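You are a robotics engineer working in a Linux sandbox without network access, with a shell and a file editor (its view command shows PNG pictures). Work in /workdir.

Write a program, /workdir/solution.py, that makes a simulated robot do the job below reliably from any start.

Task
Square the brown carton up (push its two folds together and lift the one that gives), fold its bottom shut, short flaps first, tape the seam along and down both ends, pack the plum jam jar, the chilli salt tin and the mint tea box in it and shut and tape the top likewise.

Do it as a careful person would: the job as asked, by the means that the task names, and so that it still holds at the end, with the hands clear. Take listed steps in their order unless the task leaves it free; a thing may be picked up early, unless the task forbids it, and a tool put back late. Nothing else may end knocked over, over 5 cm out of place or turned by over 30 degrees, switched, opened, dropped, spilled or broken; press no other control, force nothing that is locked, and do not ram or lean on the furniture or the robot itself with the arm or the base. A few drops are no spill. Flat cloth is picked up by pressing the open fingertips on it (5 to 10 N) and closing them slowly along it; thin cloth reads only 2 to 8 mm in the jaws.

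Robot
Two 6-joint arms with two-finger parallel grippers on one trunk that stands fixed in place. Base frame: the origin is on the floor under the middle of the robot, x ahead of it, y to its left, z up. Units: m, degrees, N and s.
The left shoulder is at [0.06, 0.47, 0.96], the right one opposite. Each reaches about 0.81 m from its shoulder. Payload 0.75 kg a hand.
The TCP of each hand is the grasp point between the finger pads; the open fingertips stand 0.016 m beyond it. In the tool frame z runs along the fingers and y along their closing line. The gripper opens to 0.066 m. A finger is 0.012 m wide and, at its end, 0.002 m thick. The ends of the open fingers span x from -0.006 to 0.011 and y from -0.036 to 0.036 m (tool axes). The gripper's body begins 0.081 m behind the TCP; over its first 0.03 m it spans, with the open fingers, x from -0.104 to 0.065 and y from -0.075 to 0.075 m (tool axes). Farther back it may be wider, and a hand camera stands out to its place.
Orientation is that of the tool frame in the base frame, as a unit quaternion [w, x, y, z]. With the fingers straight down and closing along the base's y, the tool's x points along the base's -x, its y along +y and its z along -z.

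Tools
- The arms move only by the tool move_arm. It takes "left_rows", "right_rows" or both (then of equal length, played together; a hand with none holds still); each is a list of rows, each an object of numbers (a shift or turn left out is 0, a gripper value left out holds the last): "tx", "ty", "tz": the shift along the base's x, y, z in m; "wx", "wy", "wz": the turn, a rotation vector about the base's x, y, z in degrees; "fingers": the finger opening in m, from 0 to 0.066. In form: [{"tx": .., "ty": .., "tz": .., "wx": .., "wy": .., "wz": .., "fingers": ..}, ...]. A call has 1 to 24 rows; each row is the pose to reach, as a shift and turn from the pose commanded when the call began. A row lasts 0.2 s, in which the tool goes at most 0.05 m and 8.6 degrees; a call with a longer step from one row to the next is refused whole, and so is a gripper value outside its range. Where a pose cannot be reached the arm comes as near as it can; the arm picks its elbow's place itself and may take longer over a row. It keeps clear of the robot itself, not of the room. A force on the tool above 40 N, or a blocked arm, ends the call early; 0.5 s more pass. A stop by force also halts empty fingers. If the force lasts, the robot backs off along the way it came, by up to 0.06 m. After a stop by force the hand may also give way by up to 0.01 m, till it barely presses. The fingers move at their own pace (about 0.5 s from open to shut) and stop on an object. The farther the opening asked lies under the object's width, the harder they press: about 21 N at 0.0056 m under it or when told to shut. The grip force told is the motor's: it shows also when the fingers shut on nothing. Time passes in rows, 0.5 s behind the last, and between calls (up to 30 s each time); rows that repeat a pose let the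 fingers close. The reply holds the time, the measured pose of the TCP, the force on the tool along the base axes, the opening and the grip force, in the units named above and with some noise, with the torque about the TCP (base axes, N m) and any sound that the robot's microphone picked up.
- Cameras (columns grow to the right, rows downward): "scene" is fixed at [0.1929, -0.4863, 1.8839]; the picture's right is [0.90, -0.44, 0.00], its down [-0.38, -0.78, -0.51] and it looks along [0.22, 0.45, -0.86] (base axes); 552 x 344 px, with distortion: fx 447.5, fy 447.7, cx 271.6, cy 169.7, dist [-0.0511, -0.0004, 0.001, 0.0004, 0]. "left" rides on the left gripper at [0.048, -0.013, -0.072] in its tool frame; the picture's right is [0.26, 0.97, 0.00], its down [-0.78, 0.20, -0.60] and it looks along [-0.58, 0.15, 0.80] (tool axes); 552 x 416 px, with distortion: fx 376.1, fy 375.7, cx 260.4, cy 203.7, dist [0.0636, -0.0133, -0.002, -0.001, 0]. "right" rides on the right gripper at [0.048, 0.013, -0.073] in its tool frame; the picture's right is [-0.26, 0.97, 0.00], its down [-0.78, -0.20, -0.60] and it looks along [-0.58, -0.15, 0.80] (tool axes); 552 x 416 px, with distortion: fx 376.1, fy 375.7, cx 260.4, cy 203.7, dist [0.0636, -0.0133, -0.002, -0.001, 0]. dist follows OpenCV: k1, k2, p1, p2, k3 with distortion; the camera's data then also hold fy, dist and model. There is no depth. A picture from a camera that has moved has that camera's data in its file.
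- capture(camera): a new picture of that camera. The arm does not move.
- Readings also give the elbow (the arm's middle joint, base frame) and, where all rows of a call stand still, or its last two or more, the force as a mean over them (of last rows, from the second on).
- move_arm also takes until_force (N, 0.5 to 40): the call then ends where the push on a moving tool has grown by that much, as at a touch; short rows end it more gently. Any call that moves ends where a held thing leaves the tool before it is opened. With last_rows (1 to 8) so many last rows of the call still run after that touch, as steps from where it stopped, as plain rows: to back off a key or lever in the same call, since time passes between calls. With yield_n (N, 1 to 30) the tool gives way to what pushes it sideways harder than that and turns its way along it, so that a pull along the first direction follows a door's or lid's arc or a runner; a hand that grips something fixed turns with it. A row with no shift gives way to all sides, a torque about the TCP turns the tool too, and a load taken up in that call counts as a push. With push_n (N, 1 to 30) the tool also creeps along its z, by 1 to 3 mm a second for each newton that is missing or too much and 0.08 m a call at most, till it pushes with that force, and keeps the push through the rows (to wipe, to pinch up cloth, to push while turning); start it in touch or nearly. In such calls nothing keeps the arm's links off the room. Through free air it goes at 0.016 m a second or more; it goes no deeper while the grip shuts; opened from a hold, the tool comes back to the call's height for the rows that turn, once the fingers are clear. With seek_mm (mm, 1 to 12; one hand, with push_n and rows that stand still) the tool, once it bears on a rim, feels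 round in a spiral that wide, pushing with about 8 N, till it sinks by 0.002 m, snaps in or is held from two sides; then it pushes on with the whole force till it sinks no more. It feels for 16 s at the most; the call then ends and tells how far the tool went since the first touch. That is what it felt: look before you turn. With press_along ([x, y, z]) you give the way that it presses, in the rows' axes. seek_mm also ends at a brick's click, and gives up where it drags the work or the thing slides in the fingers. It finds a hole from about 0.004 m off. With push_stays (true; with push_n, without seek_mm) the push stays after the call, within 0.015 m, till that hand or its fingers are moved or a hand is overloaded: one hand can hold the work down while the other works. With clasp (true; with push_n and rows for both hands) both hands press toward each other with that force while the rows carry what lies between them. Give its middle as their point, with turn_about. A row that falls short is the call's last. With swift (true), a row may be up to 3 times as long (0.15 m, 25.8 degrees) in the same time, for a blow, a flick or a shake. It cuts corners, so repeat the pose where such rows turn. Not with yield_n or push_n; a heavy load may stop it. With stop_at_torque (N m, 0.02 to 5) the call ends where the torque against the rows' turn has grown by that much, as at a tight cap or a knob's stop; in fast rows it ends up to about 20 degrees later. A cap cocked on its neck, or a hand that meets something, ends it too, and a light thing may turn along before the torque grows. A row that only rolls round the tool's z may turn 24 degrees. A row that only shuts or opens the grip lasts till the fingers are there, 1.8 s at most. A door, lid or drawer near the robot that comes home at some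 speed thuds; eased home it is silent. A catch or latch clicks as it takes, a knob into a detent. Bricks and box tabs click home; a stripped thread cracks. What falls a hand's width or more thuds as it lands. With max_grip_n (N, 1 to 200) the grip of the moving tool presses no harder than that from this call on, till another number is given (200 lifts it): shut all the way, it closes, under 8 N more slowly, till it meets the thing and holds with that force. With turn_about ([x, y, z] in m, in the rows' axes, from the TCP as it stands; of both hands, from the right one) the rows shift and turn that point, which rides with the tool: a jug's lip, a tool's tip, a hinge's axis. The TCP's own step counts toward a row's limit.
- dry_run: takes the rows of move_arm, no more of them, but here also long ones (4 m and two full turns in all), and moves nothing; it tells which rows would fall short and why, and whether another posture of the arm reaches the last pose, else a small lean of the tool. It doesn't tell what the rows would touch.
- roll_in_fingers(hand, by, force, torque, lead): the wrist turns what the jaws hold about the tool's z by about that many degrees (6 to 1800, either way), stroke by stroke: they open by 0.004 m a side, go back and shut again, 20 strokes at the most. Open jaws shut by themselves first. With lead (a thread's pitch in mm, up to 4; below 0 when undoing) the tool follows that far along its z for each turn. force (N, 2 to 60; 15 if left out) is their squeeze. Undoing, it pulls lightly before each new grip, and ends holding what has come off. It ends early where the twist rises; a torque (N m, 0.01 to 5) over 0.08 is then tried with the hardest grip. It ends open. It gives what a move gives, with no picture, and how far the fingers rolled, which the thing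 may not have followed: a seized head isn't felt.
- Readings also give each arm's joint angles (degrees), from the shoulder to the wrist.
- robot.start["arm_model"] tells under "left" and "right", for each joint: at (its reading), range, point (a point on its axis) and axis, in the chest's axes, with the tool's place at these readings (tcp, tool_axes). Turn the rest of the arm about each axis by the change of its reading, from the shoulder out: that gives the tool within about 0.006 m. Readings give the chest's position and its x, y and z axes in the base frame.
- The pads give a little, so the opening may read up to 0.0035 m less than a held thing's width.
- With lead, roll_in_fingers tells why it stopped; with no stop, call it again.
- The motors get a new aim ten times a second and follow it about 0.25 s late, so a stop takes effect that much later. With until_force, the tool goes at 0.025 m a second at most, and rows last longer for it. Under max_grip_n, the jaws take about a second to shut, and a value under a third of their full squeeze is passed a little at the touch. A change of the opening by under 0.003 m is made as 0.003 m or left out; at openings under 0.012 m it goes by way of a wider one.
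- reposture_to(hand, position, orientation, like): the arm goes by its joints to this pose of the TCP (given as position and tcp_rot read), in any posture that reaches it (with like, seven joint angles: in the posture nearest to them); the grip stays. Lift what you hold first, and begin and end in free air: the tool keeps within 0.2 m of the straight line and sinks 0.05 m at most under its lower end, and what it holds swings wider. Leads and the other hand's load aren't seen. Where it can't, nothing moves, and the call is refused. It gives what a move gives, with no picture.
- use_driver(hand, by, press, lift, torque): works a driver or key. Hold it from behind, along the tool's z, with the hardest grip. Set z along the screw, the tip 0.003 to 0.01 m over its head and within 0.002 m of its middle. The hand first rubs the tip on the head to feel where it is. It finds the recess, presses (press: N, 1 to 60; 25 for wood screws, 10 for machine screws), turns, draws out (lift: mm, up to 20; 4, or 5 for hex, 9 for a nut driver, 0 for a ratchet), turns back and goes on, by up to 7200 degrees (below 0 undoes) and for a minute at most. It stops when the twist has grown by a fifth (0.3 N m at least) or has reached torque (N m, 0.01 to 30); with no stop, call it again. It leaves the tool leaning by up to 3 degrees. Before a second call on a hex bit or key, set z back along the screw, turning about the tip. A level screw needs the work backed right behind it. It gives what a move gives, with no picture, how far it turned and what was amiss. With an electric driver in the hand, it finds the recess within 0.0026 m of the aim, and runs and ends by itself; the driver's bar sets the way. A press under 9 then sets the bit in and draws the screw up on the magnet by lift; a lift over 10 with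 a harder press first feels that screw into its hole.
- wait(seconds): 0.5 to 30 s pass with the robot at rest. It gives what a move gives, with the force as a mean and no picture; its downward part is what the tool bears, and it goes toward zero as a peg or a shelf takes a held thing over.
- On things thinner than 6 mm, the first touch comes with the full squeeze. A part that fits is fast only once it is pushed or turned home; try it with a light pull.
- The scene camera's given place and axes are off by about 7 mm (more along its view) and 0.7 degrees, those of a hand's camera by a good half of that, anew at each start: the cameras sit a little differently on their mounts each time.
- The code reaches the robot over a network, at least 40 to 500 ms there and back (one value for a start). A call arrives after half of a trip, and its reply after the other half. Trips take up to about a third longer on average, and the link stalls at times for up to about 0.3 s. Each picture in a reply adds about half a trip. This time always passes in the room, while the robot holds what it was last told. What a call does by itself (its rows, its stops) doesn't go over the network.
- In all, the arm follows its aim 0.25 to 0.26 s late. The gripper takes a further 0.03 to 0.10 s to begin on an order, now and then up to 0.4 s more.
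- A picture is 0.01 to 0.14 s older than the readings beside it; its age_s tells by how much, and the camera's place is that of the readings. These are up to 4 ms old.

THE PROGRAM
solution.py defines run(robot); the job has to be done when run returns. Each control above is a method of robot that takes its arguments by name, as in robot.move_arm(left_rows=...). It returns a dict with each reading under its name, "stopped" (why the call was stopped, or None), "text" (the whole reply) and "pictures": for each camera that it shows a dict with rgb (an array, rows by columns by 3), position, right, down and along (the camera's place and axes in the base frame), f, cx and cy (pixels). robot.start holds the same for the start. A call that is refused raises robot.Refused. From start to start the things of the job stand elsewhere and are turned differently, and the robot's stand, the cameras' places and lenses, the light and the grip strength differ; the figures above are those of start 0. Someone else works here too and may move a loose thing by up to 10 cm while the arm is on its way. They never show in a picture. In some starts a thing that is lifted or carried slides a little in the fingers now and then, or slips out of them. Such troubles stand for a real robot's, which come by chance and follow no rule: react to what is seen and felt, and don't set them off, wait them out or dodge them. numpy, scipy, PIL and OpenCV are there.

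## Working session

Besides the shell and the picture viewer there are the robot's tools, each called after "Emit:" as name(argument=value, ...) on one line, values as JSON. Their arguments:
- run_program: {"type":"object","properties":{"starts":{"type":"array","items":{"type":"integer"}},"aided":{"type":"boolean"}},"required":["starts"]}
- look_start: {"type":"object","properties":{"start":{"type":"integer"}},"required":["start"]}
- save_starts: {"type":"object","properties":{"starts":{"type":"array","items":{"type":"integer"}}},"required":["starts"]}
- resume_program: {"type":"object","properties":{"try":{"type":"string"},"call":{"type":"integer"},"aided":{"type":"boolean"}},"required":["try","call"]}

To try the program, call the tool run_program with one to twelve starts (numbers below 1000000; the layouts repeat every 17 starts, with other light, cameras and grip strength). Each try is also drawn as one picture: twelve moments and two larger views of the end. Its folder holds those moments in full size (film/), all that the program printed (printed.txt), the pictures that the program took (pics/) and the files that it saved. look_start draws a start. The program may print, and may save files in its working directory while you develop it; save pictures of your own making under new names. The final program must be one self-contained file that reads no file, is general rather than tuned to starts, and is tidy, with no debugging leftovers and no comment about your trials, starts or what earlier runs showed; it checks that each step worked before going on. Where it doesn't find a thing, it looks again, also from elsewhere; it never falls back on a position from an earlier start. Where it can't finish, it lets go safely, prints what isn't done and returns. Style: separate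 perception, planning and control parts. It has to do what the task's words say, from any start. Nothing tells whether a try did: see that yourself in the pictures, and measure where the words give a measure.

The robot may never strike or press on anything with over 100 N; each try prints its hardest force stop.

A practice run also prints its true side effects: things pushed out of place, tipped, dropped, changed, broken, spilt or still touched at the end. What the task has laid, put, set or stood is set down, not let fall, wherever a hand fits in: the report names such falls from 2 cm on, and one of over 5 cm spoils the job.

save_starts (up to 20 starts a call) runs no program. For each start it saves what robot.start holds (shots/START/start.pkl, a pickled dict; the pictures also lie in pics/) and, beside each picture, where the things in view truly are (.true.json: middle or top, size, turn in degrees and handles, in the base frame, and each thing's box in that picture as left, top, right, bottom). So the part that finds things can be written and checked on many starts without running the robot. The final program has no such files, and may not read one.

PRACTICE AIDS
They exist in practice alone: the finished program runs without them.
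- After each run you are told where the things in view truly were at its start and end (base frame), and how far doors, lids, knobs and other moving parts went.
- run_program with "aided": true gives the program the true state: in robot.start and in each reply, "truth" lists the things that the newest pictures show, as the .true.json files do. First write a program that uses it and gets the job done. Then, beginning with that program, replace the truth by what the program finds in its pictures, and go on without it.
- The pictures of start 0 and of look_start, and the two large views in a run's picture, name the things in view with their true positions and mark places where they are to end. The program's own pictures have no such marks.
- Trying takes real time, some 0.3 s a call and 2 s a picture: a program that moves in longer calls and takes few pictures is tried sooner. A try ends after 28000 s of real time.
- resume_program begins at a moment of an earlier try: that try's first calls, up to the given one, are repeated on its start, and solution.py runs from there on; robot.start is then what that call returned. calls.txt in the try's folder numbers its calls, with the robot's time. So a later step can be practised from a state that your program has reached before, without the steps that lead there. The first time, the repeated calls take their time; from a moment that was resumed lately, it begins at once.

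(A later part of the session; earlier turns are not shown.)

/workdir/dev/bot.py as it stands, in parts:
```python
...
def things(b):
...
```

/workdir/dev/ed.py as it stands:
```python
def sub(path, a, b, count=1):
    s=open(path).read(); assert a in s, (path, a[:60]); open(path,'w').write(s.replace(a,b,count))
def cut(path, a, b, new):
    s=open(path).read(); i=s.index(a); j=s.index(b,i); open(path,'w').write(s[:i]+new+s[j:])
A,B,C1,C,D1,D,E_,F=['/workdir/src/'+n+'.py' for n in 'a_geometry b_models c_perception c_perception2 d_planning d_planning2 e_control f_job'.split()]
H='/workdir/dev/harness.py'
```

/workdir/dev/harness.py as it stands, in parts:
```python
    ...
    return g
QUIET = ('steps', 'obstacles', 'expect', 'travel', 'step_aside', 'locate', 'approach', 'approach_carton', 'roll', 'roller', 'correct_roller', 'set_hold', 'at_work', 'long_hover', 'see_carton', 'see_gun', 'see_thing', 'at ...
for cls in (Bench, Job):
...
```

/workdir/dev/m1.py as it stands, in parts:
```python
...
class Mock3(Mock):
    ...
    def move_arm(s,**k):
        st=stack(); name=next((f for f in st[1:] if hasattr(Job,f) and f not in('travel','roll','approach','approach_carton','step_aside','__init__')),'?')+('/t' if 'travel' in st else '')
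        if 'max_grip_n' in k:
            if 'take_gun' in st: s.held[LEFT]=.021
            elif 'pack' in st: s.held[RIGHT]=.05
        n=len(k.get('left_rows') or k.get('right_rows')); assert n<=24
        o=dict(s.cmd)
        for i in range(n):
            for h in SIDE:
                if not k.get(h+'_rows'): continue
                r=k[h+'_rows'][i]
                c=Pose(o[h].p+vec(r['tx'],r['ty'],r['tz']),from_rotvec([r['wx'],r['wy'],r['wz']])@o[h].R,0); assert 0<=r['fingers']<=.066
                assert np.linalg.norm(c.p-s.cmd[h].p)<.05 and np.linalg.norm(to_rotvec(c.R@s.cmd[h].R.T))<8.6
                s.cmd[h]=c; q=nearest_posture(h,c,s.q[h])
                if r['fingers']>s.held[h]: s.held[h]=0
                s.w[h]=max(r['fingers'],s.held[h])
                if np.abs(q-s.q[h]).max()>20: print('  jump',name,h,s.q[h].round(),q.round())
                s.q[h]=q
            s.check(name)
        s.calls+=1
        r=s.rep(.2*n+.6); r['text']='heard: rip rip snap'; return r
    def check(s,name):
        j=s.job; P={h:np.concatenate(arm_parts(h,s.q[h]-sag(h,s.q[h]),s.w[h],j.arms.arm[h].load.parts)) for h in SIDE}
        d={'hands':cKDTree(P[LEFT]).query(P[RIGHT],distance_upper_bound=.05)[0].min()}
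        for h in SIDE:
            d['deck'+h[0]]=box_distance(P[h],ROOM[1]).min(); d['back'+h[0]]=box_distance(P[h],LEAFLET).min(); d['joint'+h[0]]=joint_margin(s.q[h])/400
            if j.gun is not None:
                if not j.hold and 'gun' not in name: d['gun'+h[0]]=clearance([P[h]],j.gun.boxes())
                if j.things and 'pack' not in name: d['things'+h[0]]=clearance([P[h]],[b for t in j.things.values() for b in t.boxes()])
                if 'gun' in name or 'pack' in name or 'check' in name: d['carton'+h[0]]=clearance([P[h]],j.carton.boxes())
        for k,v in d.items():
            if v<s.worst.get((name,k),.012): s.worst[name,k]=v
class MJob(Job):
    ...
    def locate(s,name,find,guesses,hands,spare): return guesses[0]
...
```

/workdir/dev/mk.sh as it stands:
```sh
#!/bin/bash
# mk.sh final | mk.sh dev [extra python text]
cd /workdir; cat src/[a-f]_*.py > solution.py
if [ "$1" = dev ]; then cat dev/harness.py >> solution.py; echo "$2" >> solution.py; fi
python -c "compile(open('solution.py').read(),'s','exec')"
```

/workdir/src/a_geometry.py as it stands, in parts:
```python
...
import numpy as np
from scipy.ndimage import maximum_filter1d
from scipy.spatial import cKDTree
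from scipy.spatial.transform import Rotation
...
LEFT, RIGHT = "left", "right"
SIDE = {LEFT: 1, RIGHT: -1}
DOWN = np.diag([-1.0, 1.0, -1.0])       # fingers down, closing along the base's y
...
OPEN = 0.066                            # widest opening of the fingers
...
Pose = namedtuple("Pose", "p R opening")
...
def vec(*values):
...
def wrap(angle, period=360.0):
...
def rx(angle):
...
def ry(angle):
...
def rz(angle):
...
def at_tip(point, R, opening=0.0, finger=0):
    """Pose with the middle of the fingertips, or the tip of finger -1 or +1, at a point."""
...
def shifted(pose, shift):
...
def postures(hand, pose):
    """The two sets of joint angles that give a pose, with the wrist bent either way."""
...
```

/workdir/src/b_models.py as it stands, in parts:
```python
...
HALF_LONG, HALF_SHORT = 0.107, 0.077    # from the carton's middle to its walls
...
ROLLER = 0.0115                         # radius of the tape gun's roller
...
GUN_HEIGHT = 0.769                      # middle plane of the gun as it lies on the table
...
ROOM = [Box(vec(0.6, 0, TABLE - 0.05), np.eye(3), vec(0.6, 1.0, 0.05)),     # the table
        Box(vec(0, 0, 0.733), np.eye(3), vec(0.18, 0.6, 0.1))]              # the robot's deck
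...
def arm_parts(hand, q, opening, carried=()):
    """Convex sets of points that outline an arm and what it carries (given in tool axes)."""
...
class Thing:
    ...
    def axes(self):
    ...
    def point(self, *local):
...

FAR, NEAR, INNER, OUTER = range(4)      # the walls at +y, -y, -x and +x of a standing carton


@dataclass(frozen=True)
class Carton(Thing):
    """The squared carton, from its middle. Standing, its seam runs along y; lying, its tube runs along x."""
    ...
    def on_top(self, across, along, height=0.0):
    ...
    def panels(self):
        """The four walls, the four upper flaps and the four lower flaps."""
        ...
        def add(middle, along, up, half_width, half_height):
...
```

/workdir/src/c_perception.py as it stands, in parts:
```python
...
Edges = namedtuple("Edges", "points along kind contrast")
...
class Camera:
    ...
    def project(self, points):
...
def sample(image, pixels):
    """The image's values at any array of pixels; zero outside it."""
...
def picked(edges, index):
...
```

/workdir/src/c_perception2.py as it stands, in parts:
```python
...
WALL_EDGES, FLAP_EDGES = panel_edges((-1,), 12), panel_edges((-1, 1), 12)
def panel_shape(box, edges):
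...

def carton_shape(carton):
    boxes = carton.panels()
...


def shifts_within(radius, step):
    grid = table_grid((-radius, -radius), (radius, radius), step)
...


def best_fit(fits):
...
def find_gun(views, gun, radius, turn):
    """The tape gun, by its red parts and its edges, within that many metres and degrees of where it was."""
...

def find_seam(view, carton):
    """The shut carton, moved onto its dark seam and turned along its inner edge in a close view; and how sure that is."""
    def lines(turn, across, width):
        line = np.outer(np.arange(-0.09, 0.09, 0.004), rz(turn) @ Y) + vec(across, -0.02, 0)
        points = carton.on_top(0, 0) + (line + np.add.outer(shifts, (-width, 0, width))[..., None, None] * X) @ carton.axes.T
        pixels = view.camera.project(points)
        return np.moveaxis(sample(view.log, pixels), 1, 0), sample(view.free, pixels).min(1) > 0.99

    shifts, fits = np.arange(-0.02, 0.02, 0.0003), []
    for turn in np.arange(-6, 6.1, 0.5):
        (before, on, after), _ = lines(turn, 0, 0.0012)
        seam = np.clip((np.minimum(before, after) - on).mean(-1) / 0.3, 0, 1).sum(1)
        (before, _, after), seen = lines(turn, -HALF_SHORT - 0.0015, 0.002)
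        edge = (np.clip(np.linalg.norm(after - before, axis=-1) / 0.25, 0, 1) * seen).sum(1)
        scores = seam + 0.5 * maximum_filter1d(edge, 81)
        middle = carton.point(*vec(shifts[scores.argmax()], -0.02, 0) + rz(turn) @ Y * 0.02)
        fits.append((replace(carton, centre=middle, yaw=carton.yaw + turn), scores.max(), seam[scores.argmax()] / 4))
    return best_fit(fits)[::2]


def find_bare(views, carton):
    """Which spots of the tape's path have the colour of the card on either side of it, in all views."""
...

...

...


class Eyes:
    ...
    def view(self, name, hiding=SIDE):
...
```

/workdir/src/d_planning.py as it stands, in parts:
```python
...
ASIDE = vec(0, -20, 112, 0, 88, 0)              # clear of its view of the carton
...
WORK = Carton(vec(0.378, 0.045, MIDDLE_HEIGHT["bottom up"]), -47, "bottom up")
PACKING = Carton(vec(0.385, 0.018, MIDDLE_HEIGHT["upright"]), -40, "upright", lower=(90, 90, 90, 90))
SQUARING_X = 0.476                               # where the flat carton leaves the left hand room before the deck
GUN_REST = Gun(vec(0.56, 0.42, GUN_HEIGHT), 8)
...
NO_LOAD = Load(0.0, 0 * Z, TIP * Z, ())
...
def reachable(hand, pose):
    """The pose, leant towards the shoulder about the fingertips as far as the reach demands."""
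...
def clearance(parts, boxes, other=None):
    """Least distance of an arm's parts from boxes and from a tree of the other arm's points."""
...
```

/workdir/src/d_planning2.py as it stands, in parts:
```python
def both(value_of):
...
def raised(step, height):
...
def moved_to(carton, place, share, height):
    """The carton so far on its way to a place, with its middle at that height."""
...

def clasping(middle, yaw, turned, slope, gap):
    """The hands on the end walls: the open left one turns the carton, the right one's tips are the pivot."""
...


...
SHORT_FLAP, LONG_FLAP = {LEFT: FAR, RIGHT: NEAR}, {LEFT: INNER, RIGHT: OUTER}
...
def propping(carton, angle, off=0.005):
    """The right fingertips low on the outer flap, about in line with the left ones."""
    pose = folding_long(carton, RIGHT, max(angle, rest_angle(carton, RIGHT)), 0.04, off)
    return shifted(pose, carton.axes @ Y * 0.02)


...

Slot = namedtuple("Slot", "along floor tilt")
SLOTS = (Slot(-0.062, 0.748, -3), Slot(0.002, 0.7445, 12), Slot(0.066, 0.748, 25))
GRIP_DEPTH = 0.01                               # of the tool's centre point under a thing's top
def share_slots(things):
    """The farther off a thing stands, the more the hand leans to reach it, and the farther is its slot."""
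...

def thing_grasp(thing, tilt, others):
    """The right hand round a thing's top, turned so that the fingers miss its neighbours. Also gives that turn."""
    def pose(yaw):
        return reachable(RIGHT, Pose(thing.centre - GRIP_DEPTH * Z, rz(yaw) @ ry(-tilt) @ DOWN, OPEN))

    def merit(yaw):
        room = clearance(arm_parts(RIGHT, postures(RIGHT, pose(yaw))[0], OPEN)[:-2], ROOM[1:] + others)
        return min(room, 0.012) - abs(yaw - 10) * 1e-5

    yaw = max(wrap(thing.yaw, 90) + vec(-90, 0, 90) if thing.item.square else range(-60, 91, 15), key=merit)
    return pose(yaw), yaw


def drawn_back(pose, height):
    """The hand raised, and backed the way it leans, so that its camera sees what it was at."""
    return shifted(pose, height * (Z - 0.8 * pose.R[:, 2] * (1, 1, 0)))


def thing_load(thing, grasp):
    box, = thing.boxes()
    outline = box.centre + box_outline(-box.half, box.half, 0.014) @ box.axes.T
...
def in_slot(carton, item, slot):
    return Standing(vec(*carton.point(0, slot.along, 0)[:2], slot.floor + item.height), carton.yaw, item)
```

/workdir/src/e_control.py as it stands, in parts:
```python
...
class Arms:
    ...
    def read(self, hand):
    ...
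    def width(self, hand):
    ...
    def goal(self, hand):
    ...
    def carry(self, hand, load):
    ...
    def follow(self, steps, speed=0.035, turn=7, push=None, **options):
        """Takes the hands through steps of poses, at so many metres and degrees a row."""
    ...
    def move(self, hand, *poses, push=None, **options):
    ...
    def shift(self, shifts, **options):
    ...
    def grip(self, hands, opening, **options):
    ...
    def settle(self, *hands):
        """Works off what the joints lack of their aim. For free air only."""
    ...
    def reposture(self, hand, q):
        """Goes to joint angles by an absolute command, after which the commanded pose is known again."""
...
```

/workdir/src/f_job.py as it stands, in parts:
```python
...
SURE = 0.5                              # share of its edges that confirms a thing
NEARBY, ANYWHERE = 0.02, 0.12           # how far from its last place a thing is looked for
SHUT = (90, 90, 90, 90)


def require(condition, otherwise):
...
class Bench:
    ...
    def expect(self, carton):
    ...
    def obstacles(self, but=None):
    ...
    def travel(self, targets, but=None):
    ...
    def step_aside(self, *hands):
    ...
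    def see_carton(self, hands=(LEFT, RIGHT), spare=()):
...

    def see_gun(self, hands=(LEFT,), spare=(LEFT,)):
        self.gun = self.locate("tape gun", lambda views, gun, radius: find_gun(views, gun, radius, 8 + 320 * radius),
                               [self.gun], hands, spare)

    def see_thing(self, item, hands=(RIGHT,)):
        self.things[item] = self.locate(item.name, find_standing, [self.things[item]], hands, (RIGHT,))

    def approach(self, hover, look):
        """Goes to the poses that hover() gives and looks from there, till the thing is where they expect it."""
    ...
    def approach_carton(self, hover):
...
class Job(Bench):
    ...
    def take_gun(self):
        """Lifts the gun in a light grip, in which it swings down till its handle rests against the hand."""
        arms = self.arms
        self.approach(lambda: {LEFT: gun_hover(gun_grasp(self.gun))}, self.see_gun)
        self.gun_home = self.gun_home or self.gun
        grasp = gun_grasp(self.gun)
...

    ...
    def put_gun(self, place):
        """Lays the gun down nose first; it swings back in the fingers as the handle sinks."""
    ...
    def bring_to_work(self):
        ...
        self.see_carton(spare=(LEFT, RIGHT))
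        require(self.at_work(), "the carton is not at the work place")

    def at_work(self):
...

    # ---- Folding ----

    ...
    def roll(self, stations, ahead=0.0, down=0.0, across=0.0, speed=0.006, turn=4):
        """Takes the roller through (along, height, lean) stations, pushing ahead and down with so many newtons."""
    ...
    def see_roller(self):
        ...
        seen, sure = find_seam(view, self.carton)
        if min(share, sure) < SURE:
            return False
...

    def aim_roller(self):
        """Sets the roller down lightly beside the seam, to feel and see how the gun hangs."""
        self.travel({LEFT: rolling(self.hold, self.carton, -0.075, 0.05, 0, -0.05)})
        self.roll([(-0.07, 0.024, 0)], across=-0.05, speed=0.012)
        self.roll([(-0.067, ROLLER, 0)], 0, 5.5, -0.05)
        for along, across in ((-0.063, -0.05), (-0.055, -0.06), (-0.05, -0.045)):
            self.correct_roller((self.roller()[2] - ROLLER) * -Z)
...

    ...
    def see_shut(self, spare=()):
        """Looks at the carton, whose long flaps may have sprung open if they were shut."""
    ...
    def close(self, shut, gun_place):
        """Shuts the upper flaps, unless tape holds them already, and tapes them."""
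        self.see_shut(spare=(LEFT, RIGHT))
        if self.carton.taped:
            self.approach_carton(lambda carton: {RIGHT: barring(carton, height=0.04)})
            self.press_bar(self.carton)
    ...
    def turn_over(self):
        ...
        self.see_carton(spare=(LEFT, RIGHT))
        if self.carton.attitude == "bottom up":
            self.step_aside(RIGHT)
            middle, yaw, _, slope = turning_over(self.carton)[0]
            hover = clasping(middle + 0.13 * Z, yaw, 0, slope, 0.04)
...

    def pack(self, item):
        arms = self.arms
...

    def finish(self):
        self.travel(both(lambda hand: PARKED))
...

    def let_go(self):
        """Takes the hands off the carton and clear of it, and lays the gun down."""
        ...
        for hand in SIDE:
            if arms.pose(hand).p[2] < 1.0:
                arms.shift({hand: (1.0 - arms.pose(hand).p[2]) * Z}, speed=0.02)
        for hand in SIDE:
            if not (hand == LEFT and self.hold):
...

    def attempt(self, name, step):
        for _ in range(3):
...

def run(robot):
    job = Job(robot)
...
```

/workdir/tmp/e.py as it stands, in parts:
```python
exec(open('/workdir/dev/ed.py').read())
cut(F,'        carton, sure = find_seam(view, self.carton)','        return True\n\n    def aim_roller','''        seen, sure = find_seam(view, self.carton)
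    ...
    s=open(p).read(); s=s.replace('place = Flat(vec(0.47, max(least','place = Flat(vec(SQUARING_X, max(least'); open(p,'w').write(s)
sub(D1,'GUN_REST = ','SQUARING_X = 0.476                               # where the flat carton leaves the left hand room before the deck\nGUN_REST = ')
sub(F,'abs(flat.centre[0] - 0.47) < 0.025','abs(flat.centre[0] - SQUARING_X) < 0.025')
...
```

```bash
cd /workdir; cat > tmp/e1.py <<'EOF'
exec(open('/workdir/dev/ed.py').read())
# seam
cut(C,'def find_seam(','def find_bare(','''def find_seam(view, carton):
    """The shut carton, moved onto its dark seam and its inner edge in a close view; and how sure that is."""
    def lines(turn, across):
        line = np.outer(np.arange(-0.09, 0.09, 0.004), rz(turn) @ Y) + vec(across, -0.02, 0)
        sideways = np.add.outer(shifts, (-0.0012, 0, 0.0012))[..., None, None] * X
        pixels = view.camera.project(carton.on_top(0, 0) + (line + sideways) @ carton.axes.T)
        return np.moveaxis(sample(view.log, pixels), 1, 0), sample(view.free, pixels).min(1) > 0.99

    shifts, fits = np.arange(-0.02, 0.02, 0.0003), []
    for turn in np.arange(-6, 6.1, 0.5):
        (before, on, after), _ = lines(turn, 0)
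        seam = np.clip((np.minimum(before, after) - on).mean(-1) / 0.3, 0, 1).sum(1)
        (before, _, after), seen = lines(turn, -HALF_SHORT + 0.0005)
        edge = (np.clip(np.linalg.norm(after - before, axis=-1) / 0.25, 0, 1) * seen).sum(1)
        scores = seam + 0.6 * edge
        middle = carton.point(*vec(shifts[scores.argmax()], -0.02, 0) + rz(turn) @ Y * 0.02)
        fits.append((replace(carton, centre=middle, yaw=carton.yaw + turn), scores.max() / 12))
    return best_fit(fits)


''')
sub(A,"from scipy.ndimage import maximum_filter1d\n","")
cut(C,'def carton_shape(','def shifts_within(','''def carton_edges(boxes):
    parts = [panel_shape(box, WALL_EDGES if index < 4 else FLAP_EDGES) for index, box in enumerate(boxes)]
    return Edges(*map(np.concatenate, zip(*parts)))


SHUT_POINTS = carton_edges(Carton(0 * Z, 0, "upright", upper=SHUT).panels()).points
BESIDE_TAPE = (np.abs(SHUT_POINTS[:, 0]) > 0.028) | (SHUT_POINTS[:, 2] < 0)


def carton_shape(carton):
    boxes = carton.panels()
    return picked(carton_edges(boxes), BESIDE_TAPE if carton.taped else slice(None)), boxes


''')
sub(F,"SHUT = (90, 90, 90, 90)\n","")
sub(B,"FAR, NEAR, INNER, OUTER = range(4)      # the walls at +y, -y, -x and +x of a standing carton\n","FAR, NEAR, INNER, OUTER = range(4)      # the walls at +y, -y, -x and +x of a standing carton\nSHUT = (90, 90, 90, 90)\n")
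sub(D1,'lower=(90, 90, 90, 90))','lower=SHUT)')
sub(F,"        if min(share, sure) < SURE:","        if min(share - 0.15, sure) < SURE:")
sub(F,'''-0.075, 0.05, 0, -0.05)})
        self.roll([(-0.07, 0.024, 0)], across=-0.05, speed=0.012)
        self.roll([(-0.067, ROLLER, 0)], 0, 5.5, -0.05)
        for along, across in ((-0.063, -0.05), (-0.055, -0.06), (-0.05, -0.045)):''','''-0.075, 0.05, 0, -0.057)})
        self.roll([(-0.07, 0.024, 0)], across=-0.057, speed=0.012)
        self.roll([(-0.067, ROLLER, 0)], 0, 5.5, -0.057)
        for along, across in ((-0.063, -0.057), (-0.058, -0.066), (-0.054, -0.05)):''')
sub(D,"return shifted(pose, carton.axes @ Y * 0.02)","return shifted(pose, carton.axes @ Y * 0.035)")
sub(D,"The right fingertips low on the outer flap, about in line","The right fingertips low on the outer flap, in line")
# gun search
cut(F,'    def see_gun(','    def see_thing(','''    def see_gun(self, hands=(LEFT,), spare=(LEFT,)):
        def find(views, gun, radius):
            return find_gun(views, gun, *((radius, 14) if radius == NEARBY else (0.3, 180)))

        self.gun = self.locate("tape gun", find, [self.gun], hands, spare)

''')
# re-centring
sub(D,'def clasping(','''def holding_ends(carton, gap):
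    """Both hands' shut fingertips so far from the standing carton's end walls."""
    return both(lambda hand: at_tip(carton.point(0, SIDE[hand] * (0.111 + gap), 0.022),
                                    carton.axes @ rx(-45 * SIDE[hand]) @ rz(-90 * SIDE[hand]) @ DOWN))


def strayed(carton):
    """Whether the standing carton is too far from its work place for the hands to reach all round it."""
    place = PLACES[carton.attitude]
    return np.linalg.norm((carton.centre - place.centre)[:2]) > 0.028 or abs(wrap(carton.yaw - place.yaw)) > 9


def clasping(''')
sub(D1,"SQUARING_X = 0.476 ",'PLACES = {"bottom up": WORK, "upright": PACKING}\nSQUARING_X = 0.476')
cut(F,'        require(self.at_work(), "the carton is not at the work place")','    # ---- Folding ----','''        require(self.carton.attitude == "bottom up", "the carton has fallen over")

    def centre_carton(self):
        """Takes a standing carton that has strayed back to its work place, between the fingertips."""
        arms = self.arms
        require(self.carton.attitude in PLACES, "the carton does not stand")
        if not strayed(self.carton):
            return
        self.approach_carton(lambda carton: raised(holding_ends(carton, 0.045), 0.03))
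        carton, place = self.carton, PLACES[self.carton.attitude]
        arms.follow([holding_ends(carton, 0.012)], speed=0.02)
        arms.settle(LEFT, RIGHT)
        self.expect(moved_to(carton, place, 1, carton.centre[2]))
        for share, lift in ((0, 0), (0, 0.008), (0.25, 0.008), (0.5, 0.008), (0.75, 0.008), (1, 0.008), (1, 0)):
            moved = moved_to(carton, place, share, carton.centre[2] + lift)
            arms.follow([holding_ends(moved, 0)], speed=0.008, turn=4,
                        push=both(lambda hand: moved.axes @ Y * -7 * SIDE[hand]))
        arms.follow([holding_ends(self.carton, 0.012)], speed=0.005)
        arms.follow([raised(holding_ends(self.carton, 0.06), 0.06)])
        self.see_carton(spare=(LEFT, RIGHT))
        require(not strayed(self.carton), "the carton is not at its work place")

''')
sub(F,'''        self.see_shut(spare=(LEFT, RIGHT))
        if self.carton.taped:''','''        self.see_shut(spare=(LEFT, RIGHT))
        self.centre_carton()
        if self.carton.taped:''')
sub(F,'''        if self.carton.attitude == "bottom up":
            self.step_aside(RIGHT)''','''        if self.carton.attitude == "bottom up":
            self.centre_carton()
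            self.step_aside(RIGHT)''')
sub(F,'''        arms = self.arms
        for walls in (SHORT_FLAP, LONG_FLAP):''','''        arms = self.arms
        self.centre_carton()
        for walls in (SHORT_FLAP, LONG_FLAP):''')
# packing
cut(F,'    def pack(self, item):','    def finish(self):','''    def pick(self, item):
        arms = self.arms

        def grasp():
            thing = self.things[item]
            return thing_grasp(thing, self.slots[item].tilt, self.obstacles(but=thing))

        self.approach(lambda: {RIGHT: drawn_back(grasp().pose, 0.118 - item.height)}, lambda: self.see_thing(item))
        taken = grasp()
        arms.move(RIGHT, shifted(taken.pose, 0.035 * Z))
        arms.settle(RIGHT)
        arms.move(RIGHT, taken.pose, speed=0.012)
        arms.grip([RIGHT], 0.0, max_grip_n=item.grip)
        require(0.044 < arms.width(RIGHT) < 0.056, f"the fingers have missed the {item.name}")
        self.carried = taken
        arms.carry(RIGHT, thing_load(self.things.pop(item), taken.pose))
        arms.shift({RIGHT: 0.08 * Z}, speed=0.015)

    def set_down(self, place):
        """Stands the carried thing at a place below the hand."""
        arms, pose = self.arms, setting(self.carried, place)
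        arms.move(RIGHT, shifted(pose, 0.075 * Z), speed=0.025)
        arms.settle(RIGHT)
        arms.move(RIGHT, shifted(pose, 0.012 * Z), speed=0.012)
        arms.carry(RIGHT, NO_LOAD)
        arms.move(RIGHT, shifted(pose, -0.001 * Z), speed=0.005)
        arms.grip([RIGHT], OPEN)
        self.things[place.item], self.carried = place, None
        arms.move(RIGHT, shifted(arms.goal(RIGHT), 0.03 * Z), drawn_back(arms.goal(RIGHT), 0.058), speed=0.015)

    def pack(self, item):
        def slot():
            return in_slot(self.carton, item, self.slots[item])

        def packed():
            return np.linalg.norm((self.things[item].centre - slot().centre)[:2]) < 0.014

        self.slots = self.slots or share_slots(self.things.values())
        self.see_carton((), (RIGHT,))
        self.centre_carton()
        self.see_thing(item, ())
        if not packed():
            self.pick(item)
            self.approach(lambda: {RIGHT: shifted(setting(self.carried, slot()), 0.17 * Z)},
                          lambda: self.see_carton((RIGHT,)))
            self.set_down(slot())
            self.see_thing(item)
            require(packed(), f"the {item.name} does not stand in its place in the carton")
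            self.arms.shift({RIGHT: 0.11 * Z})
        del self.things[item]

''')
cut(F,'    def let_go(self):','    def attempt(','''    def note_losses(self):
        """Takes what has left a hand to lie beneath it."""
        arms = self.arms
        if self.carried and arms.width(RIGHT) < 0.04:
            thing, self.carried = self.carried.thing, None
            self.things[thing.item] = replace(thing, centre=vec(*arms.pose(RIGHT).p[:2], thing.centre[2]))
            arms.carry(RIGHT, NO_LOAD)
        if self.hold and arms.width(LEFT) < 0.014:
            below, self.hold = vec(*arms.pose(LEFT).p[:2], GUN_HEIGHT), None
            self.gun = replace(self.gun, centre=below + self.gun.axes @ vec(0.2, -0.033, 0))
            arms.carry(LEFT, NO_LOAD)

    def let_go(self):
        """Takes the hands off the carton and clear of it, and sets down what they hold."""
        arms = self.arms
        self.note_losses()
        laden = [hand for hand, load in ((LEFT, self.hold), (RIGHT, self.carried)) if load]
        gripping = [hand for hand in SIDE if hand not in laden and 0.001 < arms.width(hand) < 0.06]
        if gripping:
            arms.follow([{hand: arms.goal(hand)._replace(opening=min(OPEN, arms.width(hand) + 0.03)) for hand in gripping}])
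        arms.shift(both(lambda hand: 0.01 * Z))
        for hand in SIDE:
            clear = 1.0 + 0.16 * (hand == LEFT and hand in laden and arms.pose(LEFT).p[1] < 0.25)
            if arms.pose(hand).p[2] < clear:
                arms.shift({hand: (clear - arms.pose(hand).p[2]) * Z}, speed=0.02)
        for hand in SIDE:
            if hand not in laden:
                arms.reposture(hand, ASIDE)
        if self.hold:
            self.put_gun(GUN_REST)
        if self.carried:
            self.travel({RIGHT: shifted(self.carried.pose._replace(opening=0.0), 0.1 * Z)})
            self.set_down(self.carried.thing)
        for hand in laden:
            arms.reposture(hand, ASIDE)

''')
cut(D,'def thing_grasp(','def drawn_back(','''def thing_grasp(thing, tilt, others):
    """The right hand round a thing's top, turned so that the fingers miss its neighbours."""
    def pose(yaw):
        return reachable(RIGHT, Pose(thing.centre - GRIP_DEPTH * Z, rz(yaw) @ ry(-tilt) @ DOWN, OPEN))

    def merit(yaw):
        room = clearance(arm_parts(RIGHT, postures(RIGHT, pose(yaw))[0], OPEN)[:-2], ROOM[1:] + others)
        return min(room, 0.012) - abs(yaw - 10) * 1e-5

    yaw = max(wrap(thing.yaw, 90) + vec(-90, 0, 90) if thing.item.square else range(-60, 91, 15), key=merit)
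    return Grasp(replace(thing, yaw=yaw), pose(yaw))


def setting(grasp, place):
    """The pose in which the hand stands the grasped thing at a place."""
    turn = rz(place.yaw - grasp.thing.yaw)
    return Pose(place.centre + turn @ (grasp.pose.p - grasp.thing.centre), turn @ grasp.pose.R, 0.0)


''')
sub(D,'Slot = namedtuple("Slot", "along floor tilt")\n','Grasp = namedtuple("Grasp", "thing pose")       # the thing\'s yaw is that of the hand\nSlot = namedtuple("Slot", "along floor tilt")\n')
sub(D,"slot.floor + item.height), carton.yaw, item)","slot.floor + item.height), carton.yaw + 90, item)")
sub('/workdir/dev/m1.py',"elif 'pack' in st:","elif 'pick' in st:")
sub('/workdir/dev/m1.py',"'pack' not in name:","name[:4] not in ('pack','pick','set_'):")
sub('/workdir/dev/m1.py',"or 'pack' in name or","or name[:4] in ('pack','pick','set_') or")
EOF
python tmp/e1.py; sed -n 1,22p src/a_geometry.py; python dev/m1.py 9 7 2
```

```text
"""Square a flat carton up, tape its bottom, pack three things in it and tape its top.

Parts: geometry, models of the things, perception, planning, control, and the job itself.
Units are metres, degrees and newtons; places are in the robot's base frame.
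"""
from collections import namedtuple
from dataclasses import dataclass, replace
from functools import cache
from itertools import permutations, product

import cv2
import numpy as np
from scipy.spatial import cKDTree
from scipy.spatial.transform import Rotation

# ======================================================================================
# Geometry
# ======================================================================================

X, Y, Z = np.eye(3)
LEFT, RIGHT = "left", "right"
SIDE = {LEFT: 1, RIGHT: -1}
9 t [4, 63, 91, 231, 270, 302, 323, 343, 363, 513, 517] calls 266 cpu 14 {'take_gun/t:cartonr': -2, 'take_gun:cartonr': -2, 'take_gun:backl': 6, 'lay:hands': 2, 'tape_near_end:hands': 3, 'tape_seam:hands': 9, 'turn_over:jointl': 7, 'turn_over:deckr': 5, 'set_down:cartonr': -2, 'shut_top:hands': 12, 'put_gun:backl': 7}
7 t [5, 76, 104, 242, 281, 313, 334, 358, 383, 532, 537] calls 276 cpu 15 {'take_gun/t:cartonr': -2, 'take_gun:cartonr': -2, 'lay:hands': 2, 'tape_near_end:hands': 3, 'tape_seam:hands': 9, 'turn_over:jointl': 7, 'turn_over:deckr': 5, 'set_down:cartonr': -1, 'shut_top:hands': 12}
2 t [5, 65, 93, 232, 271, 303, 323, 345, 367, 516, 520] calls 266 cpu 14 {'lay_out:jointr': 8, 'feel_table:thingsr': 8, 'take_gun/t:cartonr': -2, 'take_gun:cartonr': -2, 'lay:hands': 2, 'tape_near_end:hands': 3, 'tape_seam:hands': 9, 'turn_over:jointl': 7, 'turn_over:deckr': 5, 'set_down:cartonr': -1, 'shut_top:hands': 12}
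```

```bash
cd /workdir; cat > tmp/e1.py <<'EOF'
exec(open('/workdir/dev/ed.py').read())
sub(F,'''            clear = 1.0 + 0.16 * (hand == LEFT and hand in laden and arms.pose(LEFT).p[1] < 0.25)
            if arms.pose(hand).p[2] < clear:
                arms.shift({hand: (clear - arms.pose(hand).p[2]) * Z}, speed=0.02)
''','''            if arms.pose(hand).p[2] < 1.0:
                arms.shift({hand: (1.0 - arms.pose(hand).p[2]) * Z}, speed=0.02)
''')
cut(F,'    def attempt(','def run(robot)','''    def succeeds(self, name, action):
        try:
            action()
        except (Trouble, self.arms.robot.Refused) as trouble:
            print(f"Trouble in {name}: {trouble}.")
            return False
        return True

    def attempt(self, name, step):
        """Tries a step, letting go after each failure. Tells whether it was done."""
        for _ in range(4):
            if self.succeeds(name, step):
                return True
            if not any(self.succeeds("letting go", self.let_go) for _ in range(3)):
                break
        return False


''')
sub(H,"'see_thing', 'attempt')","'see_thing', 'attempt', 'succeeds')")
EOF
python tmp/e1.py; dev/mk.sh dev "SUBST=False"; grep -n "^> .* turn_over pic" runs/077_start7/dev.txt
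```

```text
214:> 239 t=427 turn_over pic 80
```

Emit:
run_program(starts=[4,15,3,5,6,8], aided=true)

```text
start 4: the program ran to its end; ended at 788 s after 522 calls; force stops 0; side effects: none; picture: runs/078_start4/film.png
truly, at the start (base frame, m): brown carton middle [0.393, 0.054, 0.742], turned -87.0 degrees; plum jam jar middle [0.55, -0.265, 0.775], turned 103.0 degrees; brown carton inside top [0.351, 0.051, 0.818], turned -87.0 degrees; chilli salt tin middle [0.463, -0.285, 0.77], turned 103.0 degrees; mint tea box middle [0.375, -0.305, 0.777], turned 103.0 degrees; pantry tray middle [0.463, -0.285, 0.746], turned 103.0 degrees; brown carton left bottom flap middle [0.309, 0.079, 0.748], turned to 0.0 degrees (shut 90.0, open 0.0); brown carton front bottom flap middle [0.306, 0.049, 0.742], turned to 0.0 degrees (shut 90.0, open 0.0); brown carton left wall middle [0.391, 0.084, 0.748], turned to 2.0 degrees (shut 90.0, open 0.0); tea towel middle [0.534, -0.551, 0.752], its own corners [[0.391, -0.412, 0.741], [0.41, -0.655, 0.741], [0.662, -0.678, 0.741], [0.659, -0.445, 0.741]], 48% lying open; brown carton right wall middle [0.403, -0.126, 0.744], turned to 2.0 degrees (shut 90.0, open 0.0); brown carton back bottom flap middle [0.315, -0.101, 0.751], turned to 0.0 degrees (shut 90.0, open 0.0); brown carton right top flap middle [0.485, -0.121, 0.744], turned to -0.0 degrees (shut 90.0, open 0.0); brown carton left top flap middle [0.473, 0.089, 0.748], turned to 0.0 degrees (shut 90.0, open 0.0); brown carton back wall middle [0.401, -0.096, 0.751], turned to 178.0 degrees (shut 90.0, open 0.0); brown carton front top flap middle [0.479, 0.059, 0.742], turned to 0.0 degrees (shut 90.0, open 0.0)
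truly, at the end (base frame, m): brown carton middle [0.44, -0.036, 0.79], turned -133.0 degrees; red tape gun middle [0.411, 0.446, 0.769], turned 9.0 degrees; tea towel middle [0.534, -0.551, 0.752], its own corners [[0.391, -0.412, 0.741], [0.41, -0.655, 0.741], [0.662, -0.678, 0.741], [0.659, -0.445, 0.741]], 48% lying open; pantry tray middle [0.463, -0.285, 0.746], turned 103.0 degrees
truly, parts that move: brown carton left bottom flap turns from 90 (shut) to 0 (open) degrees: 0 at the start, -0.1 to 149.7 on the way, 89.7 at the end; brown carton front bottom flap turns from 90 (shut) to 0 (open) degrees: 0 at the start, 0 to 90.4 on the way, 90 at the end; brown carton left wall turns from 90 (shut) to 0 (open) degrees: 2 at the start, 2 to 134.8 on the way, 87.5 at the end; brown carton right wall turns from 90 (shut) to 0 (open) degrees: 2 at the start, 2 to 92 on the way, 87.5 at the end; brown carton back bottom flap turns from 90 (shut) to 0 (open) degrees: 0 at the start, 0 to 90 on the way, 90 at the end; brown carton right top flap turns from 90 (shut) to 0 (open) degrees: -0 at the start, -50.8 to 105.1 on the way, 90 at the end; brown carton left top flap turns from 90 (shut) to 0 (open) degrees: 0 at the start, -52.2 to 110.7 on the way, 90 at the end; brown carton back wall turns from 90 (shut) to 0 (open) degrees: 178 at the start, 45.2 to 178 on the way, 92.5 at the end
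Trouble in shutting and taping its top: no free way for the left arm.
Trouble in shutting and taping its top: the carton is not to be seen.
Trouble in shutting and taping its top: the carton is not to be seen.
Trouble in shutting and taping its top: the carton is not to be seen.
Not done: shutting and taping its top; taking the hands away.

start 15: the program ran to its end; ended at 732 s after 490 calls; force stops 0; side effects: none; picture: runs/078_start15/film.png
truly, at the start (base frame, m): plum jam jar middle [0.612, -0.292, 0.775], turned 90.0 degrees; brown carton inside top [0.329, 0.074, 0.818], turned -11.0 degrees; chilli salt tin middle [0.522, -0.292, 0.77], turned 90.0 degrees; mint tea box middle [0.432, -0.292, 0.777], turned 90.0 degrees; brown carton left wall middle [0.308, 0.121, 0.748], turned to 2.0 degrees (shut 90.0, open 0.0); brown carton left bottom flap middle [0.292, 0.04, 0.748], turned to 0.0 degrees (shut 90.0, open 0.0); brown carton front bottom flap middle [0.321, 0.031, 0.742], turned to 0.0 degrees (shut 90.0, open 0.0); brown carton left top flap middle [0.323, 0.202, 0.748], turned to 0.0 degrees (shut 90.0, open 0.0); brown carton front top flap middle [0.353, 0.201, 0.742], turned to 0.0 degrees (shut 90.0, open 0.0); brown carton back wall middle [0.485, 0.088, 0.751], turned to 178.0 degrees (shut 90.0, open 0.0); brown carton back bottom flap middle [0.469, 0.004, 0.751], turned to 0.0 degrees (shut 90.0, open 0.0); brown carton back top flap middle [0.5, 0.173, 0.751], turned to 0.0 degrees (shut 90.0, open 0.0); red tape gun middle [0.369, 0.291, 0.769], turned -2.0 degrees; brown carton right bottom flap middle [0.499, 0.002, 0.744], turned to -0.0 degrees (shut 90.0, open 0.0); pantry tray middle [0.522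, -0.292, 0.746], turned 90.0 degrees; leaflet middle [0.721, 0.009, 0.873], turned -96.0 degrees
truly, at the end (base frame, m): brown carton middle [0.44, -0.038, 0.79], turned -133.0 degrees; tea towel middle [0.484, -0.601, 0.752], its own corners [[0.341, -0.462, 0.741], [0.36, -0.705, 0.741], [0.612, -0.728, 0.741], [0.609, -0.495, 0.741]], 48% lying open
truly, parts that move: brown carton left wall turns from 90 (shut) to 0 (open) degrees: 2 at the start, 2 to 135 on the way, 87.4 at the end; brown carton left bottom flap turns from 90 (shut) to 0 (open) degrees: 0 at the start, -0.8 to 155.4 on the way, 89.7 at the end; brown carton front bottom flap turns from 90 (shut) to 0 (open) degrees: 0 at the start, 0 to 90.4 on the way, 90 at the end; brown carton left top flap turns from 90 (shut) to 0 (open) degrees: 0 at the start, -55.7 to 109 on the way, 90 at the end; brown carton front top flap turns from 90 (shut) to 0 (open) degrees: 0 at the start, -50.7 to 90.3 on the way, 90.3 at the end; brown carton back wall turns from 90 (shut) to 0 (open) degrees: 178 at the start, 45 to 178 on the way, 92.6 at the end; brown carton back bottom flap turns from 90 (shut) to 0 (open) degrees: 0 at the start, 0 to 90.4 on the way, 90 at the end; brown carton back top flap turns from 90 (shut) to 0 (open) degrees: 0 at the start, -47.5 to 90.3 on the way, 90.3 at the end
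The job is done.

start 3: the program ran to its end; ended at 762 s after 485 calls; force stops 0; side effects: none; picture: runs/078_start3/film.png
truly, at the start (base frame, m): brown carton middle [0.315, 0.12, 0.742], turned -90.0 degrees; plum jam jar middle [0.255, -0.26, 0.775], turned -90.0 degrees; brown carton inside top [0.272, 0.12, 0.818], turned -90.0 degrees; chilli salt tin middle [0.345, -0.26, 0.77], turned -90.0 degrees; mint tea box middle [0.435, -0.26, 0.777], turned -90.0 degrees; pantry tray middle [0.345, -0.26, 0.746], turned -90.0 degrees; brown carton right top flap middle [0.397, -0.06, 0.744], turned to -0.0 degrees (shut 90.0, open 0.0); brown carton back top flap middle [0.401, -0.03, 0.751], turned to 0.0 degrees (shut 90.0, open 0.0); brown carton back wall middle [0.314, -0.03, 0.751], turned to 178.0 degrees (shut 90.0, open 0.0); brown carton left wall middle [0.315, 0.15, 0.748], turned to 2.0 degrees (shut 90.0, open 0.0); brown carton left bottom flap middle [0.232, 0.15, 0.748], turned to 0.0 degrees (shut 90.0, open 0.0); brown carton front bottom flap middle [0.228, 0.12, 0.742], turned to 0.0 degrees (shut 90.0, open 0.0); brown carton back bottom flap middle [0.228, -0.03, 0.751], turned to 0.0 degrees (shut 90.0, open 0.0); brown carton left top flap middle [0.397, 0.15, 0.748], turned to 0.0 degrees (shut 90.0, open 0.0); brown carton front top flap middle [0.401, 0.12, 0.742], turned to 0.0 degrees (shut 90.0, open 0.0); tea towel middle [0.434, -0.501, 0.752], its own corners [[0.291, -0.362, 0.741], [0.31, -0.605, 0.741], [0.562, -0.628, 0.741], [0.559, -0.395, 0.741]], 48% lying open
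truly, at the end (base frame, m): brown carton middle [0.437, -0.036, 0.79], turned -135.0 degrees; tea towel middle [0.434, -0.501, 0.752], its own corners [[0.291, -0.362, 0.741], [0.31, -0.605, 0.741], [0.562, -0.628, 0.741], [0.559, -0.395, 0.741]], 48% lying open; red tape gun middle [0.353, 0.401, 0.769], turned 0.0 degrees
truly, parts that move: brown carton right top flap turns from 90 (shut) to 0 (open) degrees: -0 at the start, -52 to 103.9 on the way, 90 at the end; brown carton back top flap turns from 90 (shut) to 0 (open) degrees: 0 at the start, -44.6 to 90.3 on the way, 90.3 at the end; brown carton back wall turns from 90 (shut) to 0 (open) degrees: 178 at the start, 45 to 178 on the way, 92.6 at the end; brown carton left wall turns from 90 (shut) to 0 (open) degrees: 2 at the start, 2 to 135 on the way, 87.4 at the end; brown carton left bottom flap turns from 90 (shut) to 0 (open) degrees: 0 at the start, -0.7 to 155.2 on the way, 89.7 at the end; brown carton front bottom flap turns from 90 (shut) to 0 (open) degrees: 0 at the start, 0 to 90.4 on the way, 90 at the end; brown carton back bottom flap turns from 90 (shut) to 0 (open) degrees: 0 at the start, 0 to 90.4 on the way, 90 at the end; brown carton left top flap turns from 90 (shut) to 0 (open) degrees: 0 at the start, -54.4 to 106 on the way, 90 at the end
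The job is done.

start 5: the program ran to its end; ended at 197 s after 116 calls; force stops 0; side effects: none; picture: runs/078_start5/film.png
truly, at the start (base frame, m): brown carton middle [0.379, 0.173, 0.742], turned -99.0 degrees; plum jam jar middle [0.368, -0.236, 0.775], turned -87.0 degrees; brown carton inside top [0.338, 0.18, 0.818], turned -99.0 degrees; chilli salt tin middle [0.458, -0.23, 0.77], turned -87.0 degrees; mint tea box middle [0.548, -0.225, 0.777], turned -87.0 degrees; brown carton left wall middle [0.384, 0.203, 0.748], turned to 2.0 degrees (shut 90.0, open 0.0); brown carton left bottom flap middle [0.303, 0.216, 0.748], turned to 0.0 degrees (shut 90.0, open 0.0); brown carton front bottom flap middle [0.294, 0.187, 0.742], turned to 0.0 degrees (shut 90.0, open 0.0); brown carton left top flap middle [0.466, 0.189, 0.748], turned to 0.0 degrees (shut 90.0, open 0.0); brown carton front top flap middle [0.464, 0.159, 0.742], turned to 0.0 degrees (shut 90.0, open 0.0); brown carton back wall middle [0.355, 0.025, 0.751], turned to 178.0 degrees (shut 90.0, open 0.0); brown carton back bottom flap middle [0.27, 0.039, 0.751], turned to 0.0 degrees (shut 90.0, open 0.0); red tape gun middle [0.431, 0.431, 0.769], turned -8.0 degrees; brown carton back top flap middle [0.44, 0.011, 0.751], turned to 0.0 degrees (shut 90.0, open 0.0); brown carton right wall middle [0.35, -0.005, 0.744], turned to 2.0 degrees (shut 90.0, open 0.0); brown carton right top flap middle [0.431, -0.018, 0.744], turned to -0.0 degrees (shut 90.0, open 0.0)
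truly, at the end (base frame, m): plum jam jar middle [0.368, -0.236, 0.775], turned -87.0 degrees; chilli salt tin middle [0.458, -0.23, 0.77], turned -87.0 degrees; mint tea box middle [0.548, -0.225, 0.777], turned -87.0 degrees; red tape gun middle [0.431, 0.431, 0.769], turned -8.0 degrees; tea towel middle [0.534, -0.45, 0.752], its own corners [[0.391, -0.311, 0.741], [0.41, -0.554, 0.741], [0.662, -0.577, 0.741], [0.659, -0.345, 0.741]], 48% lying open; brown carton left wall middle [0.423, 0.204, 0.818], turned to 82.0 degrees (shut 90.0, open 0.0); brown carton left top flap middle [0.499, 0.235, 0.818], turned to -0.0 degrees (shut 90.0, open 0.0); brown carton left bottom flap middle [0.347, 0.173, 0.818], turned to 0.1 degrees (shut 90.0, open 0.0); pantry tray middle [0.458, -0.23, 0.746], turned -87.0 degrees; brown carton back wall middle [0.467, 0.096, 0.894], turned to 98.0 degrees (shut 90.0, open 0.0); brown carton back top flap middle [0.547, 0.128, 0.894], turned to 0.2 degrees (shut 90.0, open 0.0); brown carton back bottom flap middle [0.387, 0.063, 0.894], turned to -0.7 degrees (shut 90.0, open 0.0)
truly, parts that move: brown carton left wall turns from 90 (shut) to 0 (open) degrees: 2 at the start, 2 to 135 on the way, 82 at the end; brown carton left bottom flap turns from 90 (shut) to 0 (open) degrees: 0 at the start, 0 to 0.1 on the way, 0.1 at the end; brown carton front bottom flap turns from 90 (shut) to 0 (open) degrees: 0 at the start, 0 to 1.2 on the way, 1.2 at the end; brown carton left top flap turns from 90 (shut) to 0 (open) degrees: 0 at the start, 0 to 0 on the way, -0 at the end; brown carton front top flap turns from 90 (shut) to 0 (open) degrees: 0 at the start, 0 to 1 on the way, 1 at the end; brown carton back wall turns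 from 90 (shut) to 0 (open) degrees: 178 at the start, 45 to 178 on the way, 98 at the end; brown carton back bottom flap turns from 90 (shut) to 0 (open) degrees: 0 at the start, -1.5 to 0 on the way, -0.7 at the end; brown carton back top flap turns from 90 (shut) to 0 (open) degrees: 0 at the start, 0 to 0.2 on the way, 0.2 at the end
Trouble in standing it bottom up: a move was cut short: out of reach.
Trouble in standing it bottom up: no free way for the left and the right arm.
Trouble in standing it bottom up: no free way for the left and the right arm.
Trouble in standing it bottom up: no free way for the left and the right arm.
Not done: standing it bottom up; shutting and taping its bottom; turning it over; spreading its top flaps; packing the plum jam jar; packing the chilli salt tin; packing the mint tea box; shutting and taping its top; taking the hands away.

start 6: the program ran to its end; ended at 949 s after 487 calls; force stops 0; side effects: none; picture: runs/078_start6/film.png
truly, at the start (base frame, m): plum jam jar middle [0.478, -0.245, 0.775], turned 81.0 degrees; brown carton inside top [0.322, 0.12, 0.818], turned -90.0 degrees; chilli salt tin middle [0.389, -0.232, 0.77], turned 81.0 degrees; mint tea box middle [0.3, -0.219, 0.777], turned 81.0 degrees; brown carton left wall middle [0.365, 0.15, 0.748], turned to 2.0 degrees (shut 90.0, open 0.0); brown carton left bottom flap middle [0.282, 0.15, 0.748], turned to 0.0 degrees (shut 90.0, open 0.0); brown carton front bottom flap middle [0.278, 0.12, 0.742], turned to 0.0 degrees (shut 90.0, open 0.0); brown carton left top flap middle [0.447, 0.15, 0.748], turned to 0.0 degrees (shut 90.0, open 0.0); brown carton front top flap middle [0.451, 0.12, 0.742], turned to 0.0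 degrees (shut 90.0, open 0.0); brown carton back wall middle [0.364, -0.03, 0.751], turned to 178.0 degrees (shut 90.0, open 0.0); brown carton back bottom flap middle [0.278, -0.03, 0.751], turned to 0.0 degrees (shut 90.0, open 0.0); pantry tray middle [0.389, -0.232, 0.746], turned 81.0 degrees; brown carton right bottom flap middle [0.282, -0.06, 0.744], turned to -0.0 degrees (shut 90.0, open 0.0); brown carton right wall middle [0.364, -0.06, 0.744], turned to 2.0 degrees (shut 90.0, open 0.0); brown carton back top flap middle [0.451, -0.03, 0.751], turned to 0.0 degrees (shut 90.0, open 0.0); brown carton right top flap middle [0.447, -0.06, 0.744], turned to -0.0 degrees (shut 90.0, open 0.0)
truly, at the end (base frame, m): brown carton middle [0.435, -0.031, 0.79], turned -132.0 degrees; tea towel middle [0.484, -0.501, 0.752], its own corners [[0.341, -0.362, 0.741], [0.36, -0.605, 0.741], [0.612, -0.628, 0.741], [0.609, -0.395, 0.741]], 48% lying open; red tape gun middle [0.411, 0.4, 0.769], turned -1.0 degrees
truly, parts that move: brown carton left wall turns from 90 (shut) to 0 (open) degrees: 2 at the start, 2 to 135 on the way, 89 at the end; brown carton left bottom flap turns from 90 (shut) to 0 (open) degrees: 0 at the start, -0.6 to 149 on the way, 89.7 at the end; brown carton front bottom flap turns from 90 (shut) to 0 (open) degrees: 0 at the start, -0.1 to 90.6 on the way, 90 at the end; brown carton left top flap turns from 90 (shut) to 0 (open) degrees: 0 at the start, -53.4 to 109.7 on the way, 90 at the end; brown carton front top flap turns from 90 (shut) to 0 (open) degrees: 0 at the start, -54.8 to 89.8 on the way, 89.7 at the end; brown carton back wall turns from 90 (shut) to 0 (open) degrees: 178 at the start, 45 to 178 on the way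, 91 at the end; brown carton back bottom flap turns from 90 (shut) to 0 (open) degrees: 0 at the start, 0 to 90.5 on the way, 90.2 at the end; brown carton right bottom flap turns from 90 (shut) to 0 (open) degrees: -0 at the start, -0 to 155.3 on the way, 89.7 at the end
The job is done.

start 8: the program ran to its end; ended at 210 s after 106 calls; force stops 0; side effects: tape gun is still touched; picture: runs/078_start8/film.png
truly, at the start (base frame, m): plum jam jar middle [0.368, -0.227, 0.775], turned -102.0 degrees; brown carton inside top [0.318, 0.139, 0.818], turned -109.0 degrees; chilli salt tin middle [0.456, -0.246, 0.77], turned -102.0 degrees; mint tea box middle [0.545, -0.264, 0.777], turned -102.0 degrees; brown carton left wall middle [0.368, 0.154, 0.748], turned to 2.0 degrees (shut 90.0, open 0.0); brown carton back top flap middle [0.391, -0.045, 0.751], turned to 0.0 degrees (shut 90.0, open 0.0); brown carton back wall middle [0.309, -0.016, 0.751], turned to 178.0 degrees (shut 90.0, open 0.0); brown carton left bottom flap middle [0.29, 0.181, 0.748], turned to 0.0 degrees (shut 90.0, open 0.0); brown carton front bottom flap middle [0.277, 0.154, 0.742], turned to 0.0 degrees (shut 90.0, open 0.0); brown carton left top flap middle [0.446, 0.127, 0.748], turned to 0.0 degrees (shut 90.0, open 0.0); brown carton front top flap middle [0.44, 0.097, 0.742], turned to 0.0 degrees (shut 90.0, open 0.0); brown carton back bottom flap middle [0.228, 0.012, 0.751], turned to 0.0 degrees (shut 90.0, open 0.0); pantry tray middle [0.456, -0.246, 0.746], turned -102.0 degrees; red tape gun middle [0.447, 0.44, 0.769], turned -22.0 degrees
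truly, at the end (base frame, m): brown carton middle [0.358, 0.125, 0.742], turned -109.0 degrees; plum jam jar middle [0.368, -0.227, 0.775], turned -102.0 degrees; brown carton inside top [0.318, 0.139, 0.818], turned -109.0 degrees; chilli salt tin middle [0.456, -0.246, 0.77], turned -102.0 degrees; mint tea box middle [0.545, -0.264, 0.777], turned -102.0 degrees; red tape gun middle [0.22, 0.412, 0.768], turned 83.0 degrees; tea towel middle [0.484, -0.5, 0.752], its own corners [[0.341, -0.361, 0.741], [0.36, -0.604, 0.741], [0.612, -0.627, 0.741], [0.609, -0.395, 0.741]], 48% lying open; pantry tray middle [0.456, -0.246, 0.746], turned -102.0 degrees; brown carton left bottom flap middle [0.29, 0.181, 0.748], turned to 0.0 degrees (shut 90.0, open 0.0); brown carton left wall middle [0.368, 0.154, 0.748], turned to 2.0 degrees (shut 90.0, open 0.0); brown carton front bottom flap middle [0.277, 0.154, 0.742], turned to 0.0 degrees (shut 90.0, open 0.0)
truly, parts that move: brown carton left wall turns from 90 (shut) to 0 (open) degrees: 2 at the start, 2 to 2 on the way, 2 at the end; brown carton back top flap turns from 90 (shut) to 0 (open) degrees: 0 at the start, 0 to 0 on the way, 0 at the end; brown carton back wall turns from 90 (shut) to 0 (open) degrees: 178 at the start, 178 to 178 on the way, 178 at the end; brown carton left bottom flap turns from 90 (shut) to 0 (open) degrees: 0 at the start, 0 to 0 on the way, 0 at the end; brown carton front bottom flap turns from 90 (shut) to 0 (open) degrees: 0 at the start, 0 to 0 on the way, 0 at the end; brown carton left top flap turns from 90 (shut) to 0 (open) degrees: 0 at the start, 0 to 0 on the way, 0 at the end; brown carton front top flap turns from 90 (shut) to 0 (open) degrees: 0 at the start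, 0 to 0 on the way, 0 at the end; brown carton back bottom flap turns from 90 (shut) to 0 (open) degrees: 0 at the start, 0 to 0 on the way, 0 at the end
Trouble in squaring the carton up: a move was cut short: stopped in row 18 (left hand): the held thing left the tool; the commanded pose is now the measured one.
Trouble in squaring the carton up: the tape gun is not to be seen.
Trouble in squaring the carton up: the tape gun is not to be seen.
Trouble in squaring the carton up: the tape gun is not to be seen.
Not done: squaring the carton up; standing it bottom up; shutting and taping its bottom; turning it over; spreading its top flaps; packing the plum jam jar; packing the chilli salt tin; packing the mint tea box; shutting and taping its top; taking the hands away.
```

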